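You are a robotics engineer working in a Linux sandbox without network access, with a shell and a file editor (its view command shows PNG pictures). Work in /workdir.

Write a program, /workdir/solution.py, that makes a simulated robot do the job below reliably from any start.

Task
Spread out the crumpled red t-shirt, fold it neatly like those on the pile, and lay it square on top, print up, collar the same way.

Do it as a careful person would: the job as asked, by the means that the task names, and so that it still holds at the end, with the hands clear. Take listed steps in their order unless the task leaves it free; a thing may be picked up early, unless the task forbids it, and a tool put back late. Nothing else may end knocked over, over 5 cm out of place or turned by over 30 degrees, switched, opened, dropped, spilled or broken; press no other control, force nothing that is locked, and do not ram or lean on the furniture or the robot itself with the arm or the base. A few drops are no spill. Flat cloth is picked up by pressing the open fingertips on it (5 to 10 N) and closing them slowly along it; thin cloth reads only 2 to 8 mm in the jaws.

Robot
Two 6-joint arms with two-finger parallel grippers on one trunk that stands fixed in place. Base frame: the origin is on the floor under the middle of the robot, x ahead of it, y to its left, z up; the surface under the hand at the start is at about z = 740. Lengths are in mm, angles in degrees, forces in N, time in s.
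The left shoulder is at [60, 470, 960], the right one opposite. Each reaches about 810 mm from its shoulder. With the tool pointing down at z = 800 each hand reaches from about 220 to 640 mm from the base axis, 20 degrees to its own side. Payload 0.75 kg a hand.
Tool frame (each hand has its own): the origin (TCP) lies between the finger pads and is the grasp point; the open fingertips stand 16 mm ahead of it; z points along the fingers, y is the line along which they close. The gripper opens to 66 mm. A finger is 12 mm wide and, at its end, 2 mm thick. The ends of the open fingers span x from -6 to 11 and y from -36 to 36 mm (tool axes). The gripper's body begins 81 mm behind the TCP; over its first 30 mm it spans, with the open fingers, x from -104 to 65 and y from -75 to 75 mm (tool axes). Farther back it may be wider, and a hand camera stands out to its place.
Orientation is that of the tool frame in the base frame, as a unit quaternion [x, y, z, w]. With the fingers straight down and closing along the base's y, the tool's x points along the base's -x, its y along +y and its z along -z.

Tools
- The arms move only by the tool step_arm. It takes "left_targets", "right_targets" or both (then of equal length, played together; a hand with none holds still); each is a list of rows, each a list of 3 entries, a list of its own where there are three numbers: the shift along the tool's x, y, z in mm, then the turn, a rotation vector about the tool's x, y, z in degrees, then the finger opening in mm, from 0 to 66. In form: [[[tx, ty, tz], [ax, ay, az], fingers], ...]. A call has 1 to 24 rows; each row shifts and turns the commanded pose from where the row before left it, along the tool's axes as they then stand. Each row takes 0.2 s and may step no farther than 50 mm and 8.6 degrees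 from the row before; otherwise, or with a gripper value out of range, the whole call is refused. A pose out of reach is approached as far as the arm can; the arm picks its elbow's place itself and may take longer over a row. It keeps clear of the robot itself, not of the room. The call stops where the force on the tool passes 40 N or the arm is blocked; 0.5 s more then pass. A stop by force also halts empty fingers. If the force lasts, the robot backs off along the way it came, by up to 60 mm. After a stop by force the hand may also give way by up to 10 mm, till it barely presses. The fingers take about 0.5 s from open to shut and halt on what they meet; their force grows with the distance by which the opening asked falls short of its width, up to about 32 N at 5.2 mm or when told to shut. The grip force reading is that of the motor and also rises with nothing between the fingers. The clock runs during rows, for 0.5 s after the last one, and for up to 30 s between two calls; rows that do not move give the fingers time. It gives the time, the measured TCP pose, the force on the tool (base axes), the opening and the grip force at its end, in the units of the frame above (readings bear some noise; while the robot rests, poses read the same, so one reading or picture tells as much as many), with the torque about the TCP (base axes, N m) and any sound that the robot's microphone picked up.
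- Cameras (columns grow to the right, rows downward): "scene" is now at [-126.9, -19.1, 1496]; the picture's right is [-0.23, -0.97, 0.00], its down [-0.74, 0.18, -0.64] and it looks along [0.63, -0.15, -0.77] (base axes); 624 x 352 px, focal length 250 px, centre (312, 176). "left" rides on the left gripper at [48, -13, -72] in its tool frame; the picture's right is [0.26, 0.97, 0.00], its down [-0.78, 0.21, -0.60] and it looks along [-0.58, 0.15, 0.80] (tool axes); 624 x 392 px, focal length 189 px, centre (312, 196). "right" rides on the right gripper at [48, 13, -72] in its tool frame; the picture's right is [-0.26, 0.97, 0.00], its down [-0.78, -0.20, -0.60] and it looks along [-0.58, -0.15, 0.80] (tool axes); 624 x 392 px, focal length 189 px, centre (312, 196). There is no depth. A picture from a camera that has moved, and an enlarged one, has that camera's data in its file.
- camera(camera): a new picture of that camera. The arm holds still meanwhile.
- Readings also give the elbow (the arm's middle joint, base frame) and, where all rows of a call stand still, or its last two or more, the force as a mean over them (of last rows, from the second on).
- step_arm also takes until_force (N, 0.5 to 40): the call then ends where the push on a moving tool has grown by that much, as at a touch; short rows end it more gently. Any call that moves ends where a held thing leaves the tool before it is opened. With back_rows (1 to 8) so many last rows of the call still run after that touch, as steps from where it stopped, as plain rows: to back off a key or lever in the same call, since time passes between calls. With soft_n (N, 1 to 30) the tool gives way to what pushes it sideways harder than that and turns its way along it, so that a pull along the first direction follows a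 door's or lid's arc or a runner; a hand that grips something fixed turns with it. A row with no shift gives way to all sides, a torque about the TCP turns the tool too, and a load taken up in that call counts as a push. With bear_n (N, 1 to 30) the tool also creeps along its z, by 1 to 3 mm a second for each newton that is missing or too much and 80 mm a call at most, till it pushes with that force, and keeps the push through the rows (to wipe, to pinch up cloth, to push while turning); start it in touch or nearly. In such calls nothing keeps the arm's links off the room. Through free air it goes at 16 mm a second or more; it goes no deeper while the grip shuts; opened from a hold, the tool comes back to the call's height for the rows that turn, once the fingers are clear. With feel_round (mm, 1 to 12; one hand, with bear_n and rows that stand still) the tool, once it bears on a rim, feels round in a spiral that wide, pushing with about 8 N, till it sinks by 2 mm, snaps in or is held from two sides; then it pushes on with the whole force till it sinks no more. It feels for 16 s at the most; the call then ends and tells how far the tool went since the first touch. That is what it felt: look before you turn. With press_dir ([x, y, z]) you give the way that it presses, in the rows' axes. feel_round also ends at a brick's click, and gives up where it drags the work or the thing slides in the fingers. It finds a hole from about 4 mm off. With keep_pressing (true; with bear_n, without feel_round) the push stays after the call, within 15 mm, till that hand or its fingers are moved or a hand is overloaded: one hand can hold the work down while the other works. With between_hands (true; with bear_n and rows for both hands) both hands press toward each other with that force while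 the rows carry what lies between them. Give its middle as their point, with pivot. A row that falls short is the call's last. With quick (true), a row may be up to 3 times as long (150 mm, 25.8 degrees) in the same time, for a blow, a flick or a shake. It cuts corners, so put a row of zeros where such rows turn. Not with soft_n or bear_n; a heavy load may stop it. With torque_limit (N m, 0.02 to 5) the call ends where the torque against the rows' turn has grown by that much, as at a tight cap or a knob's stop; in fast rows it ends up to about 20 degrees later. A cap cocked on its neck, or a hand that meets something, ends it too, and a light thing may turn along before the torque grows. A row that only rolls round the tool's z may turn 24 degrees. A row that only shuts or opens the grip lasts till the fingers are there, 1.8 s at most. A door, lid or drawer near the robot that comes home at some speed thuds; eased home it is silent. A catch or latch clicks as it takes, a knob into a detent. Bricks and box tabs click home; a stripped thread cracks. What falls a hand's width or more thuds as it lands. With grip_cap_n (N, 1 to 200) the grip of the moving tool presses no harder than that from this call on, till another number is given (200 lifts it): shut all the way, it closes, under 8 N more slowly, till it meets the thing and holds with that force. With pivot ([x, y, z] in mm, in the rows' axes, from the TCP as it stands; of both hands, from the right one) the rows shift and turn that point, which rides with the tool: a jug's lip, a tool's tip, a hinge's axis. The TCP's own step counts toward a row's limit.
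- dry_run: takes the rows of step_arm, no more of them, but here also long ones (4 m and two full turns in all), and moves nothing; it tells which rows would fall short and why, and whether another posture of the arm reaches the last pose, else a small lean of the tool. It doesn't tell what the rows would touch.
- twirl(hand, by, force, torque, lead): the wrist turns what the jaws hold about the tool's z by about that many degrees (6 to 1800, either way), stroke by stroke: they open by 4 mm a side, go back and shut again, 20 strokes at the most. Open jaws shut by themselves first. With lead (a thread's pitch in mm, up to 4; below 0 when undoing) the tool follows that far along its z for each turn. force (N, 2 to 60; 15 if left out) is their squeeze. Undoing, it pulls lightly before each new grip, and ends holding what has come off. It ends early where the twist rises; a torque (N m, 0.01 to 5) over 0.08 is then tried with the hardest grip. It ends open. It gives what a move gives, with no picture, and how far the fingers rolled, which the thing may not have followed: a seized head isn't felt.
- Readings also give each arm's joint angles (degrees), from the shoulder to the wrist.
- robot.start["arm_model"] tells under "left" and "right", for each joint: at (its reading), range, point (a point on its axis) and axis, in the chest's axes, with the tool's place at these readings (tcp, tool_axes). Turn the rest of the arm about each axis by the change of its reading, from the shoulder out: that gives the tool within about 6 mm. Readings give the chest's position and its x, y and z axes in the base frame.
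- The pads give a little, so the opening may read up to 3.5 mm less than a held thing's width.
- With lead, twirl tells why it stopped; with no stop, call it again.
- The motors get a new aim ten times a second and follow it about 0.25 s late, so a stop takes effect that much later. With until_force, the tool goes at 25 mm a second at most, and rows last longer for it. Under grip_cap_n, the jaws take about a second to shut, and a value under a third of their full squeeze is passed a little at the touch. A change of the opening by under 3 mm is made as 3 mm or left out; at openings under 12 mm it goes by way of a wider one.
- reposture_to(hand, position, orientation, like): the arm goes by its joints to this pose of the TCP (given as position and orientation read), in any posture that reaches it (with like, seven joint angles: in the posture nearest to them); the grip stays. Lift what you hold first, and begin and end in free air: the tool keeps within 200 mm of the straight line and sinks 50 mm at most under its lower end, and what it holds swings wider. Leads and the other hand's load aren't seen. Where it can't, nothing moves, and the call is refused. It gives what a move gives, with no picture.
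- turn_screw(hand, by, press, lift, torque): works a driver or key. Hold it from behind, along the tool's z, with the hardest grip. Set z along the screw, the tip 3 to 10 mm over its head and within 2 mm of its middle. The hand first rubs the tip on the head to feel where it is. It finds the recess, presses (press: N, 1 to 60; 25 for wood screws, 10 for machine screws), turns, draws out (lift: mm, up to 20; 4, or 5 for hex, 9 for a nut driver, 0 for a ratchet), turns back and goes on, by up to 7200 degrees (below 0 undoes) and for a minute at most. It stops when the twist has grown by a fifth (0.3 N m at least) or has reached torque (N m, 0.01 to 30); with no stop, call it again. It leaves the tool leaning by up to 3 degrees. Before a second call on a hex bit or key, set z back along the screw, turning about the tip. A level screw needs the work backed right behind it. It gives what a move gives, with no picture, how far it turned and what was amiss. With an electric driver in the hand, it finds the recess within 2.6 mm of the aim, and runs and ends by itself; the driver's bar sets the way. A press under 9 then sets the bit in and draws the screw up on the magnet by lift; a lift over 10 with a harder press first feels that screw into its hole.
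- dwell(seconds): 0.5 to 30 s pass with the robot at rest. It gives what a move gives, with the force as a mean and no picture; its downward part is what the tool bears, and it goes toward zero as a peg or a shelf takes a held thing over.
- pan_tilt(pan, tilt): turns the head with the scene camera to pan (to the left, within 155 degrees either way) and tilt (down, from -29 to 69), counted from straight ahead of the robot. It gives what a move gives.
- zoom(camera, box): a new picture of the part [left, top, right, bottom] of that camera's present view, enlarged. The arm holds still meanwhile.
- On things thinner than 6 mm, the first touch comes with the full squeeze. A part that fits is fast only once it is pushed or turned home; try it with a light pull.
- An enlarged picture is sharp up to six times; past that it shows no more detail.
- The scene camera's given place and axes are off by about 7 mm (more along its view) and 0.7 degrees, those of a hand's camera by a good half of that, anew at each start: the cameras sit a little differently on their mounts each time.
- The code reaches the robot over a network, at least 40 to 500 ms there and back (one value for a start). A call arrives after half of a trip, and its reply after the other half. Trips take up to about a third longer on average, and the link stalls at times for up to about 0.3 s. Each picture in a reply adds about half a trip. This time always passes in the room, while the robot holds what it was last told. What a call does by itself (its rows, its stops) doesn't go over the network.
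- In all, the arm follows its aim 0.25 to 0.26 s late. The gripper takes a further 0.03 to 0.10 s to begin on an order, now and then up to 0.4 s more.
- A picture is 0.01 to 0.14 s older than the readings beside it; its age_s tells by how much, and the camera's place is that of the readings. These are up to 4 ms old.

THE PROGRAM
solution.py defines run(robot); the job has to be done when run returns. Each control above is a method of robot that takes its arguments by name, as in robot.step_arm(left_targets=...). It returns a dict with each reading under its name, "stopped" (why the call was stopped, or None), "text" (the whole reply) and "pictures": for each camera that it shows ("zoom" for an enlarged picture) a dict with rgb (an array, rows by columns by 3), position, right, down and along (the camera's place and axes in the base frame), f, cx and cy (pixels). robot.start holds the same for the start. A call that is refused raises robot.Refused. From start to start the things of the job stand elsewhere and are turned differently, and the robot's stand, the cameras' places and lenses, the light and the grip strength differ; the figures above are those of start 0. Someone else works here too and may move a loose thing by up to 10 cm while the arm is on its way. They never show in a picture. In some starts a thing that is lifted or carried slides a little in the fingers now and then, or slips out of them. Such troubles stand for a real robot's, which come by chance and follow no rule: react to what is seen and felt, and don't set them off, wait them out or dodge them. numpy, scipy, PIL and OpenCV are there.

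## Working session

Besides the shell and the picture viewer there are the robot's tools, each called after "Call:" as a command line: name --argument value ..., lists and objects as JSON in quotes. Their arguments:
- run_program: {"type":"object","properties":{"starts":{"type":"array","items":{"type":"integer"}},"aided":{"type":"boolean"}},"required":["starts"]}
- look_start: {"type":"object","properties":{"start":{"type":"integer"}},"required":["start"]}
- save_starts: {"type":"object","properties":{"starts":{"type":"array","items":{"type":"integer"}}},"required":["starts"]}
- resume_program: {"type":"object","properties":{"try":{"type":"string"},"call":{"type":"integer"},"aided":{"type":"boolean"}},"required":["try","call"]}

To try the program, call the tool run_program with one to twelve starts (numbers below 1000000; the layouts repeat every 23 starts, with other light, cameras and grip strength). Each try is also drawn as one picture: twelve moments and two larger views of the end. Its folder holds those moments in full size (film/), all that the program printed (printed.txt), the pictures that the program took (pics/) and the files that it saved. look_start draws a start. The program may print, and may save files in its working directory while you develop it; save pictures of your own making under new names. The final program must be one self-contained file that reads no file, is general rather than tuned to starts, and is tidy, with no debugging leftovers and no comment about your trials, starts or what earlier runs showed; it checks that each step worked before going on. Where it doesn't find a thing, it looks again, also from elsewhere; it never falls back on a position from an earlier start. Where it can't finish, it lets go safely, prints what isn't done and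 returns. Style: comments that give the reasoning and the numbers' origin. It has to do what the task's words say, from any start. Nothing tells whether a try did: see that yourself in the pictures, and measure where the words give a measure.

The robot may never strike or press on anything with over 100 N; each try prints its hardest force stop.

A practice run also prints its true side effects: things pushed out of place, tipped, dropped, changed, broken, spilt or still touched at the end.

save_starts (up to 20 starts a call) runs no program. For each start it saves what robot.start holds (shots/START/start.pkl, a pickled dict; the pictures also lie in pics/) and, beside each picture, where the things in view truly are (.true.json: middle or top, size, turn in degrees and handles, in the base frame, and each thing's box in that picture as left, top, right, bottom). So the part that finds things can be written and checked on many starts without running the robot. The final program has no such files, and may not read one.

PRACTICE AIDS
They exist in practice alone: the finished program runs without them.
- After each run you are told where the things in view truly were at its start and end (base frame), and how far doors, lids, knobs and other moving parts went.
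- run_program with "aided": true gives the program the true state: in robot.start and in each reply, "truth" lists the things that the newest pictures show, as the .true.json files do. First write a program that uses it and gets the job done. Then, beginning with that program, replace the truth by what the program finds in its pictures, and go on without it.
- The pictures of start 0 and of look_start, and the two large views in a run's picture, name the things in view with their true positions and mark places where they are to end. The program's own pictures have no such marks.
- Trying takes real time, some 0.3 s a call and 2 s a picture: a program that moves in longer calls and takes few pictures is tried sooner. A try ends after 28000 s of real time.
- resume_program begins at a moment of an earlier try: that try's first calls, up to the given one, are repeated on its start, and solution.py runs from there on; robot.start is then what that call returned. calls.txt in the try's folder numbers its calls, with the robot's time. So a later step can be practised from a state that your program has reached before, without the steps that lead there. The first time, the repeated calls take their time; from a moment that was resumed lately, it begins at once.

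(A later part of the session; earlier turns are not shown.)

View /workdir/view/a.png

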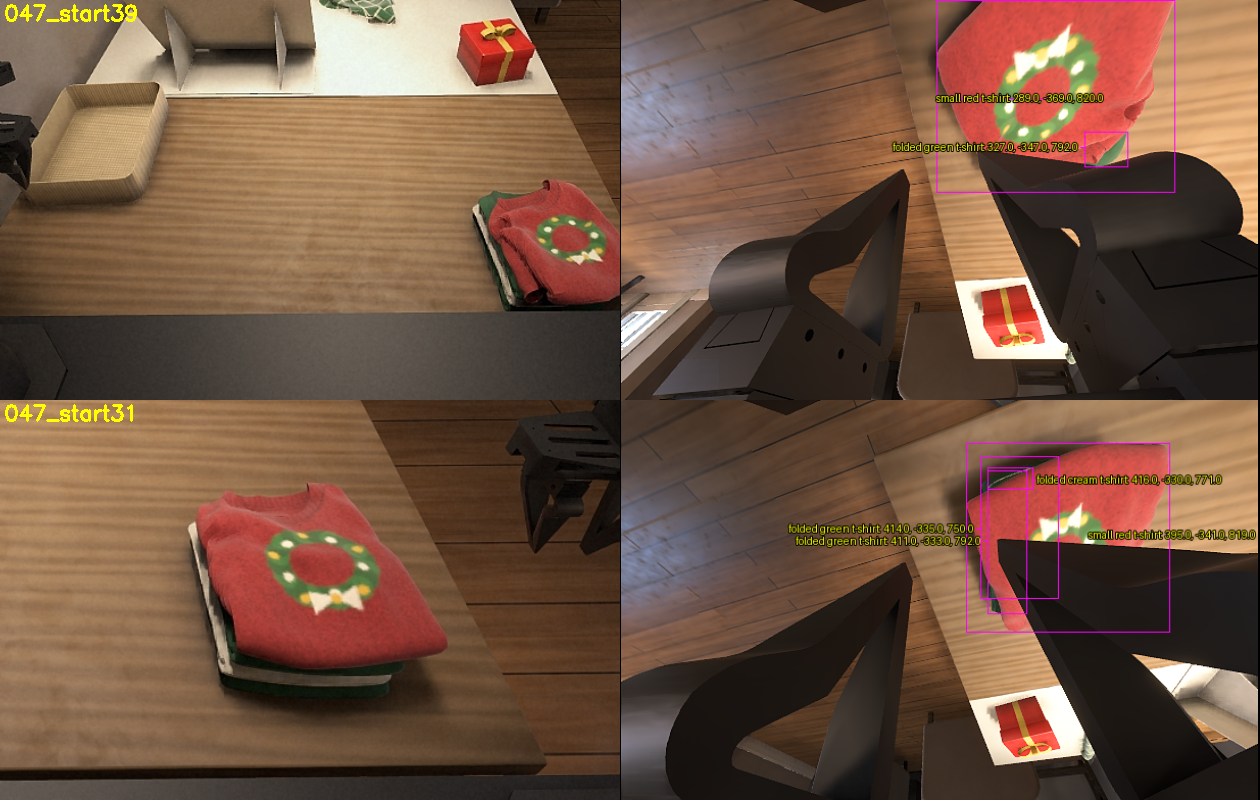

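```bash
cd /workdir && ls && wc -l src/*.py
```

```text
__pycache__
build.sh
exp
final.sh
pics
runs
shots
solution.py
src
start0
tools
view
   13 src/a_doc.py
  218 src/a_motion.py
  288 src/b_vision.py
  692 src/c_job.py
   48 src/dev_log.py
 1259 total
```

```bash
cd /workdir && cat src/a_doc.py src/a_motion.py
```

```text
"""Spread out the red t-shirt, fold it like those on the pile and lay it square on top.

1. The heap is hung from a corner and from the end that then trails, and laid out by this diagonal.
   That leaves neck and shoulders flat.
2. Hung from its shoulders, the shirt is laid out print down, with its collar toward the robot.
3. The sleeves are folded in and take the sides with them; the sides are drawn further in at the hem.
4. The shoulders are brought over the hem, which turns the print up and the collar away from the robot.
5. The packet keeps its shape only when carried by both sides, and the left hand does not reach the pile.
   So the pile is slid nearer, gets the packet, and is slid back to its place.

Every step begins with a look that checks the step before. Lengths are in mm and angles in degrees,
in the robot's base frame.
"""
from collections import namedtuple
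from contextlib import suppress

import cv2
import numpy as np
from scipy import ndimage
from scipy.spatial.transform import Rotation as Rot

LEFT, RIGHT = 'left', 'right'
HANDS = (LEFT, RIGHT)
SIDE = {LEFT: 1, RIGHT: -1}          # sign of y on each hand's own side
OTHER = {LEFT: RIGHT, RIGHT: LEFT}
SHOULDER = {hand: np.array([60., 470 * SIDE[hand], 960]) for hand in HANDS}
TABLE = 740.
TIP = np.array([3., 0, 15])          # middle of the fingertips, in the tool frame
DOWN = Rot.from_quat([0, 1, 0, 0])   # fingers down, closing along the base's y


class Setback(Exception):
    """A step did not work out; it is tried again from what is then seen."""


class Spoilt(Setback):
    """The shirt does not lie as this step needs it, and has to be spread out anew."""


def vec(*parts):
    return np.hstack(parts).astype(float)


def unit(v):
    return v / np.linalg.norm(v)


def direction(degrees):
    return np.array([np.cos(np.radians(degrees)), np.sin(np.radians(degrees))])


def bearing(v):
    return np.degrees(np.arctan2(v[1], v[0]))


def wrap(degrees, period=360):
    return (degrees + period / 2) % period - period / 2


# ---------------------------------------------------------------- the arms

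def radial(hand, point):
    """Heading from the hand's shoulder to a point."""
    return bearing(np.asarray(point)[:2] - SHOULDER[hand][:2])


def attitude(yaw, lean=0, toward=None):
    """Fingers down and closing across the heading yaw, then leant so that they point toward a heading."""
    axis = vec(direction((yaw if toward is None else toward) - 90), 0)
    return Rot.from_rotvec(axis * np.radians(lean)) * Rot.from_euler('z', yaw, degrees=True) * DOWN


def lean_of(rot):
    return np.degrees(np.arccos(np.clip(-rot.apply([0, 0, 1])[2], -1, 1)))


def steepest(tip):
    """The lean at which the gripper's body (65 mm to the side, 97 mm behind the tips) is 15 mm over the table."""
    return np.interp(tip[2] - TABLE, [0, 30, 70, 300], [46, 55, 66, 82])


def spare_reach(hand, tip, rot):
    """Reach left over at a pose, in mm.

    From the arm model: upper arm 306, forearm 300, wrist to TCP 200. The shoulder stops with the
    elbow 302 out and 46 up, so below that only the forearm reaches on.
    """
    wrist = tip - rot.apply(TIP + [0, 0, 200]) - SHOULDER[hand]
    out = np.hypot(wrist[0], wrist[1])
    if wrist[2] > 90:
        return 603 - np.hypot(out, wrist[2])
    return 300 - np.hypot(max(out - 302, 0), wrist[2] - 46)


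Goal = namedtuple('Goal', 'tip rot gap', defaults=(None, None, None))   # None: as before


def in_air(hand, tip, yaw=None, gap=None, lean=0, toward=None):
    """A goal that leans outward just as far as the reach asks; leaning in the arm's plane spares the wrist."""
    tip = vec(tip)
    out = radial(hand, tip)
    leans = np.arange(min(lean, steepest(tip)), steepest(tip) + 1, 2)
    rots = [attitude(out if yaw is None else yaw, each, out if toward is None else toward) for each in leans]
    spare = np.array([spare_reach(hand, tip, rot) for rot in rots])
    best = np.argmax(np.minimum(spare, 20))
    if spare[best] < 8:      # beyond reach: stop short in x, which keeps the hands' distance in y
        return in_air(hand, tip - [4, 0, 0], yaw, gap, lean, toward) if tip[0] > 250 else Goal(tip, rots[best], gap)
    return Goal(tip, rots[best], gap)


def within_reach(hand, goal):
    """The goal, leant outward by as little as keeps the wrist in reach; if that won't do, drawn in as well."""
    out = radial(hand, goal.tip)
    rots = [attitude(0, more, out) * DOWN.inv() * goal.rot for more in range(0, 40, 2)]
    rots = rots[:1] + [rot for rot in rots if lean_of(rot) <= steepest(goal.tip)]
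    rot = max(rots, key=lambda each: min(spare_reach(hand, goal.tip, each), 7))
    return Goal(goal.tip - vec(direction(out), 0) * max(5 - spare_reach(hand, goal.tip, rot), 0), rot, goal.gap)


def on_table(hand, point, yaw=None, lean=0):
    """A goal with both fingertips on a point of the table, as near the wished yaw as reach allows; else None."""
    tip, out = vec(point, TABLE), radial(hand, point)
    if tip[0] < 245:         # the gripper would meet the robot's own plate, which ends at x = 185
        return None
    yaw = out if yaw is None else out + wrap(yaw - out)
    for turned in np.linspace(yaw, out, 10):
        for leant in range(lean, 45, 2):
            # Both fingertips still press if the jaws tilt sideways by up to 5 degrees.
            skew = np.degrees(np.arcsin(min(5 / max(leant, 1), 1)))
            rot = attitude(turned, leant, turned + np.clip(out - turned, -skew, skew))
            if spare_reach(hand, tip, rot) > 8:
                return Goal(tip, rot)
    return None


class Arms:
    """Moves the fingertips along straight lines between goals given in the base frame."""

    def __init__(self, robot):
        self.robot = robot
        self.reading = robot.start
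        self.asked = {}                  # the goals as they were sent
        self.wished = {}                 # the attitudes before any lean was added for reach
        for hand in HANDS:
            self.take_as_asked(hand, 0 if self.reading[hand + '_grip_force'] > 2 else min(self.gap(hand), 66))

    def take_as_asked(self, hand, gap):
        self.asked[hand], self.wished[hand] = Goal(self.tip(hand), self.rot(hand), gap), self.rot(hand)

    def rot(self, hand):
        return Rot.from_quat(self.reading[hand + '_orientation'])

    def tip(self, hand):
        return vec(self.reading[hand + '_position']) + self.rot(hand).apply(TIP)

    def gap(self, hand):
        return self.reading[hand + '_finger_gap']

    def lag(self, hand):
        """How far the soft joints leave the fingertips from where they were sent."""
        return self.tip(hand) - self.asked[hand].tip

    def upward_force(self, hand):
        return self.reading[hand + '_contact_force'][2]

    def give(self, hand):
        """How far the arm yields to a newton from below: as a cantilever does, 1.4 mm at 650 from the shoulder."""
        return 1.4 * (np.linalg.norm((self.tip(hand) - SHOULDER[hand])[:2]) / 650) ** 3

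    def has_shut(self, hand):
        return self.reading[hand + '_grip_force'] > 4

    def holds(self, hand):
        """Empty jaws read 0; the shirt's two layers read 1 mm, and 2 when doubled."""
        return self.asked[hand].gap == 0 and self.gap(hand) > 0.15

    def move(self, *ways, step=45):
        """Pass through the ways, each a dict of hand: Goal, in rows of at most step mm and 7.5 degrees."""
        hands = [hand for hand in HANDS if any(hand in way for way in ways)]
        track = [{hand: self.asked[hand] for hand in hands}]
        for way in ways:
            begin = track[-1]
            end = {}
            for hand in hands:
                # A lean added for reach is not kept: on the way back it would take the wrist through its dead point.
                before = begin[hand]._replace(rot=self.wished[hand])
                goal = Goal(*(old if new is None else new for new, old in zip(way.get(hand, Goal()), before)))
                end[hand], self.wished[hand] = within_reach(hand, goal), goal.rot
            shift = {hand: end[hand].tip - begin[hand].tip for hand in hands}
            turn = {hand: (begin[hand].rot.inv() * end[hand].rot).as_rotvec() for hand in hands}
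            count = int(np.ceil(max(max(np.linalg.norm(shift[hand]) / step,
                                        np.degrees(np.linalg.norm(turn[hand])) / 7.5, 1) for hand in hands)))
            for part in np.arange(1, count + 1) / count:
                track.append({hand: Goal(begin[hand].tip + part * shift[hand],
                                         begin[hand].rot * Rot.from_rotvec(part * turn[hand]), end[hand].gap)
                              for hand in hands})
        for first in range(0, len(track) - 1, 24):
            self.play(track[first:first + 25])

    def play(self, track):
        """One call of step_arm from the first pose of the track to its last."""
        rows = {}
        for hand in track[0]:
            poses = [(goal.tip - goal.rot.apply(TIP), goal.rot, goal.gap) for goal in (each[hand] for each in track)]
            rows[hand + '_targets'] = [
                [rot0.inv().apply(place - place0).tolist(), (rot0.inv() * rot).as_rotvec(degrees=True).tolist(), float(gap)]
                for (place0, rot0, _), (place, rot, gap) in zip(poses, poses[1:])]
        self.reading = self.robot.step_arm(**rows)
        self.asked.update(track[-1])
        stopped = self.reading['stopped']
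        if stopped or 'out of reach' in self.reading['text'] or any(np.linalg.norm(self.lag(hand)) > 50 for hand in track[0]):
            # The call ended early for both hands, so later rows start from where they stand.
            reached = 1 + np.argmin([sum(np.linalg.norm(each[hand].tip - self.tip(hand)) for hand in each) for each in track[1:]])
            for hand in track[0]:
                self.take_as_asked(hand, track[reached][hand].gap)
            # Open fingers that press hard count as holding something, which seems lost as soon as they ease off.
            if not (stopped and 'left the tool' in stopped and all(goal.gap > 0 for goal in track[0].values())):
                raise Setback('a move ended early: %s' % (stopped or 'out of reach'))
            self.move(*track[reached:])

    def unwind(self, hand):
        """Go aside joint by joint, which frees a wrist that has come to its stop."""
        goal = self.aside(hand)
        self.reading = self.robot.reposture_to(hand=hand, position=(goal.tip - goal.rot.apply(TIP)).tolist(),
                                               orientation=goal.rot.as_quat().tolist(), like=[0, -20, 0, 123, 0, 77, 0])
        self.take_as_asked(hand, self.asked[hand].gap)

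    @staticmethod
    def aside(hand):
        """Beside the work and out of the scene camera's way."""
        return Goal(vec(300, 470 * SIDE[hand], 980), attitude(0), 40)
```

```bash
cd /workdir && cat src/b_vision.py
```

```text
# ---------------------------------------------------------------- pictures

CELL = 2.                            # mm to a pixel of a plan view
CORNER = np.array([190., -560])      # base x, y of a plan view's first pixel
PLAN = CORNER + CELL * np.moveaxis(np.indices((300, 540)), 0, -1)   # base x, y of every pixel


class Picture:
    """A picture with its camera; fix turns the camera's axes by what calibration has found."""

    def __init__(self, data, fix=Rot.identity()):
        self.rgb = np.ascontiguousarray(data['rgb'])
        self.place = vec(data['position'])
        self.axes = fix.apply([data['right'], data['down'], data['along']])
        self.focal, self.centre = data['f'], vec(data['cx'], data['cy'])

    def project(self, points):
        seen = (np.asarray(points, float) - self.place) @ self.axes.T
        return self.centre + self.focal * seen[..., :2] / seen[..., 2:]

    def ray(self, pixel):
        return unit(vec((pixel - self.centre) / self.focal, 1) @ self.axes)

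    def sample(self, points):
        """The colours seen at a grid of points; black outside the picture."""
        pixels = (self.project(points) - 0.5).astype(np.float32)
        return cv2.remap(self.rgb, pixels[..., 0], pixels[..., 1], cv2.INTER_LINEAR)

    def plan(self, height):
        """The picture as seen from straight above, true for what lies at this height."""
        return self.sample(np.dstack([PLAN, np.full(PLAN.shape[:2], height)]))


def channels(rgb):
    return np.moveaxis(cv2.GaussianBlur(rgb.astype(np.float32), (0, 0), 0.7), -1, 0)


def is_red(rgb):
    """In any light the shirt's green lies a tenth of the way from its blue to its red, the wood's half way."""
    red, green, blue = channels(rgb)
    return (red > 30) & (green < 0.76 * red) & (green - blue < 0.29 * (red - blue))


def is_green(rgb):
    red, green, blue = channels(rgb)
    return (green > 25) & (green > 1.05 * red) & (green > 1.12 * blue)


def disc(radius):
    return cv2.getStructuringElement(cv2.MORPH_ELLIPSE, (2 * radius + 1,) * 2)


def opened(mask, radius):
    return cv2.morphologyEx(mask.astype(np.uint8), cv2.MORPH_OPEN, disc(radius)) > 0


def closed(mask, radius):
    return cv2.morphologyEx(mask.astype(np.uint8), cv2.MORPH_CLOSE, disc(radius)) > 0


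def largest(mask):
    labels, count = ndimage.label(mask)
    return labels == 1 + np.argmax(np.bincount(labels.ravel())[1:]) if count else mask


def area(mask):
    return mask.sum() * CELL ** 2


def at_points(plan, points):
    """A plan view's values at base x, y."""
    index = (np.asarray(points, float) - CORNER) / CELL
    return ndimage.map_coordinates(plan, np.moveaxis(np.atleast_2d(index), -1, 0), float, order=1, mode='nearest')


def outline(mask):
    """The outer boundary of a plan mask, in base x, y."""
    contours, _ = cv2.findContours(mask.astype(np.uint8), cv2.RETR_EXTERNAL, cv2.CHAIN_APPROX_NONE)
    return CORNER + CELL * max(contours, key=len)[:, 0, ::-1]


def shirt_in(rgb):
    """Masks of the shirt and of its green print; green that lies mostly outside the red's hull is something else."""
    labels, _ = ndimage.label(opened(is_red(rgb), 1))
    sizes = np.bincount(labels.ravel(), labels.ravel() > 0)
    red = (sizes > max(0.08 * sizes.max(), 0))[labels]       # an arm may cut the shirt in two
    printed, hull = np.zeros_like(red), np.zeros(red.shape, np.uint8)
    if red.any():
        cv2.fillConvexPoly(hull, cv2.convexHull(np.argwhere(red)[:, ::-1]), 1)
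    labels, _ = ndimage.label(closed(is_green(rgb), 3) & ~red)
    for label in np.flatnonzero(np.bincount(labels.ravel())[1:] > 12) + 1:
        if hull[labels == label].mean() > 0.7:
            printed |= labels == label
    return ndimage.binary_fill_holes(closed(red | printed, 2)), printed


class Frame:
    """A place and heading on the table: v runs along the heading, u to the left of it."""

    def __init__(self, origin, heading):
        self.origin, self.heading = vec(origin), wrap(heading)
        self.axes = np.array([direction(heading + 90), direction(heading)])

    def place(self, u, v):
        return self.origin + np.stack(np.broadcast_arrays(u, v), -1) @ self.axes

    def local(self, points):
        return (points - self.origin) @ self.axes.T


# ---------------------------------------------------------------- the shirt

# Points of the flat shirt's outline, measured in plan views: u from the middle line, v from the hem.
HEM, SLEEVE_TIP, SEAM = vec(155, 0), vec(255, 320), vec(148, 390)
FLAT_AREA = 146000.


class Sight:
    """The shirt as one picture shows it on the table."""

    def __init__(self, picture, height=TABLE + 4):
        self.picture, self.height = picture, height
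        plan = picture.plan(height)
        self.mask, self.printed = shirt_in(plan)
        self.cut_off = (ndimage.binary_dilation(self.mask, iterations=2) & ~plan.any(2)).any()
        inside = self.mask.astype(np.uint8)
        self.depth = CELL * (cv2.distanceTransform(inside, cv2.DIST_L2, 5)
                             - cv2.distanceTransform(1 - inside, cv2.DIST_L2, 5) + 0.5 - inside)

    def edge(self, start, way):
        """The last point with cloth on a ray of up to 300 mm; its start if there is none."""
        points = start + np.arange(300)[:, None] * way
        return points[np.flatnonzero(vec(1, at_points(self.depth, points[1:])) > 0).max()]

    def sides(self, frame, vs):
        """The outline's left and right points, each as the median of those at these distances along a frame."""
        return np.array([np.median([self.edge(frame.place(0, v), sign * frame.axes[0]) for v in vs], 0) for sign in (1, -1)])

    def inward(self, point):
        """The way from a point toward the cloth around it."""
        around = PLAN[self.mask & (np.linalg.norm(PLAN - point, axis=2) < 30)]
        return unit(around.mean(0) - point + 1e-6) if len(around) else vec(0, 0)

    def corners(self):
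        """The outline, and how blunt it is at each point: the share of cloth in circles of 12 to 50 mm about it."""
        edge, cloth = outline(self.mask), self.mask.astype(np.float32)
        return edge, np.mean([at_points(cv2.filter2D(cloth, -1, disc(r) / disc(r).sum()), edge) for r in (6, 10, 16, 25)], 0)

    def within(self, point, depth):
        """The nearest point that lies so deep inside the outline."""
        deep = PLAN[self.depth >= min(depth, self.depth.max())]
        return deep[np.argmin(np.linalg.norm(deep - point, axis=1))]

    def walk(self, point, distances):
        """The points so far on along the outline: anticlockwise, or clockwise for negative distances."""
        edge = ndimage.gaussian_filter1d(outline(self.mask), 1.2, axis=0, mode='wrap')
        if cv2.contourArea(edge.astype(np.float32), oriented=True) < 0:
            edge = edge[::-1]
        edge = np.roll(edge, -np.argmin(np.linalg.norm(edge - point, axis=1)), 0)
        gone = vec(0, np.cumsum(np.linalg.norm(np.diff(edge, axis=0), axis=1)))
        return np.stack([np.interp(distances, gone, each, period=gone[-1] + CELL) for each in edge.T], -1)

    def find_body(self):
        """Of a shirt with its hem away from the robot, the frame that runs from there midway between its sides."""
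        cloth = PLAN[self.mask]
        line = Frame(cloth.mean(0) + [230, 0], 180)
        for _ in range(2):
            low, high = (self.sides(line, vs).mean(0) for vs in ((60, 80, 100), (160, 180, 200)))
            line = Frame(self.edge(high, unit(low - high + [1e-6, 0])), bearing(high - low))
        return line

    def find_neck(self):
        """The neckband's left and right end on such a shirt: two spikes, 98 to 116 apart, near the middle line's end."""
        body = self.find_body()
        along = np.arange(-200, 201, 2)
        edge = self.walk(self.edge(body.place(0, 250), body.axes[1]), along)

        def turn(reach):
            heading = bearing((np.roll(edge, -reach, 0) - edge).T)
            return wrap(heading - np.roll(heading, reach))

        # A spike turns sharply within 10 mm, and unlike a corner has turned back again within 32.
        spike = np.minimum(turn(5) - 0.6 * np.maximum(turn(16), 0), 40)
        pairs = np.array([(first, first + apart) for apart in range(49, 59) for first in range(16, len(edge) - 16 - apart)])
        merit = spike[pairs].min(1) + 0.3 * spike[pairs].max(1) - 0.12 * abs(along[pairs].mean(1))
        return edge[pairs[merit.argmax()]]

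    def find_seams(self):
        """For each hand, where a sleeve's seam meets the shoulder's edge; None if the shoulders do not show.

        Cloth bends but does not stretch, so a seam lies a known way along the outline: 100 from the neckband's end.
        """
        if area(self.mask) > 0.8 * FLAT_AREA:
            return {hand: self.walk(end, -100 * SIDE[hand]) for hand, end in zip(HANDS, self.find_neck())}
        # From a sleeve's tip that trails they lie 128 and up to 430 on; only that edge runs so far without a corner.
        edge, found = outline(self.mask), []
        for hand in HANDS:
            tip = edge[np.argmax(edge @ [-1, 0.7 * SIDE[hand]])]
            cuff, cut, near, neck, end, *beyond = self.walk(tip, SIDE[hand] * vec(-40, 40, 128, 200, 400, range(430, 330, -5)))
            sharp, straight, reach = np.linalg.norm([cuff - cut, neck - tip, end - tip], axis=1)
            LOG('chain', hand, round(sharp), round(straight), round(reach))  #DEV
            if sharp < 68 and straight > 186 and reach > 342:
                # Ridges take up some of that way, but the other sleeve points straight away from the robot.
                far = next((point for point in beyond if point[0] < edge[:, 0].max() - 118), beyond[-1])
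                found.append((reach, {hand: near, OTHER[hand]: far}))
        return max(found, key=lambda each: each[0])[1] if found else None


# ---------------------------------------------------------------- folded shirts

PILE_TOP = TABLE + 62                # three folded shirts of about 21 mm
PILE_SIZE = vec(175, 215)            # of its top face, across and along; the rounded edges add 7 all round
NEAT_SIZE = PILE_SIZE + 14
SEEN_SIZE = NEAT_SIZE - [0, 14]      # up to the middle of the collar, where fit_box puts the far side


def fit_box(mask, rough, straight=2):
    """Frame and size of the rectangle that a folded shirt fills, with a heading near a rough one.

    The heading is taken from so many of its sides, in the order right, left, near.
    """
    edge = outline(mask)

    def sides(heading):
        """Per side, the offsets of the outline's points along its middle part."""
        local = Frame(edge.mean(0), heading).local(edge)
        part = 2 * (local - local.min(0)) / np.ptp(local, axis=0) - 1
        return [local[(abs(part[:, 1 - axis]) < 0.75) & (sign * part[:, axis] > 0.55), axis] for axis in (0, 1) for sign in (-1, 1)]

    def roughness(heading):
        return sum(abs(side - np.median(side)).mean() if len(side) else np.inf for side in sides(heading)[:straight])

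    heading = min(rough + np.arange(-15, 15.1, 0.5), key=roughness)
    right, left, near, far = (np.median(side) if len(side) else 0 for side in sides(heading))
    low, high = vec(right, near), vec(left, far)
    return Frame(Frame(edge.mean(0), heading).place(*(low + high) / 2), heading), high - low


def sticks_out(mask, frame, size):
    """How far a mask passes the right, left and near side of a rectangle; at the far side stands the collar."""
    u, v = frame.local(outline(mask)).T
    return max(abs(u).max() - size[0] / 2, -v.min() - size[1] / 2)


def find_pile(picture):
    """The frame at the middle of the pile's top shirt, heading for its collar; None if it is not in full view."""
    plan = picture.plan(PILE_TOP - 8)     # the outline seen is that of the rounded edge, a little under the top
    top = largest(opened(ndimage.binary_fill_holes(closed(largest(opened(is_green(plan), 2)), 1)), 6))
    if not 0.75 < area(top) / PILE_SIZE.prod() < 1.25:
        return None
    extent, angle = cv2.minAreaRect(outline(top).astype(np.float32))[1:]
    pile, size = fit_box(top, angle + (90 if extent[1] > extent[0] else 0))
    if abs(size - PILE_SIZE).max() > 22:
        return None
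    # The print's pale dots and bow lie toward the fold, away from the collar.
    red = channels(plan)[0]
    pale = top & (red > 1.6 * np.median(red[top])) & (ndimage.distance_transform_edt(top) > 6)
    if pale.any() and pile.local(PLAN[pale])[:, 1].mean() > 0:
        return Frame(pile.origin, pile.heading + 180)
    return pile


# ---------------------------------------------------------------- the robot and the table in pictures

def find_fingertip(picture, empty, tip, rot):
    """The pixel of a shut gripper's tip, given the same view without it; None if it is not near where it is read."""
    expected = picture.project(tip)
    along = unit(expected - picture.project(tip - rot.apply([0, 0, 30])))
    now, before = channels(picture.rgb), channels(empty.rgb)
    # The black fingers leave under half of the light that the table or the shirt gave; their shadow leaves more.
    nearby = np.hypot(*(np.indices(now.shape[1:]) - expected[::-1, None, None])) < 40
    finger = largest(nearby & (now[0] < 0.5 * before[0]))
    pixels = np.argwhere(finger)[:, ::-1] + 0.5
    if len(pixels) < 60:
        return None
    ahead = pixels @ along
    found = pixels[ahead > ahead.max() - 1.5].mean(0)
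    return found if np.linalg.norm(found - expected) < 32 else None


def find_near_edge(sight):
    """The least x at which the table is seen: it ends there, or the robot's grey plate hides the rest."""
    red, _, blue = channels(sight.picture.plan(TABLE))
    free = (abs(PLAN[0, :, 1] - 60) < 230) & (sight.depth[:70].max(0) < -20)
    warmth = np.median((red - blue)[:70, free], axis=1)
    return PLAN[np.flatnonzero(vec(0, warmth) < 0.55 * np.median(warmth[50:])).max(), 0, 0]
```

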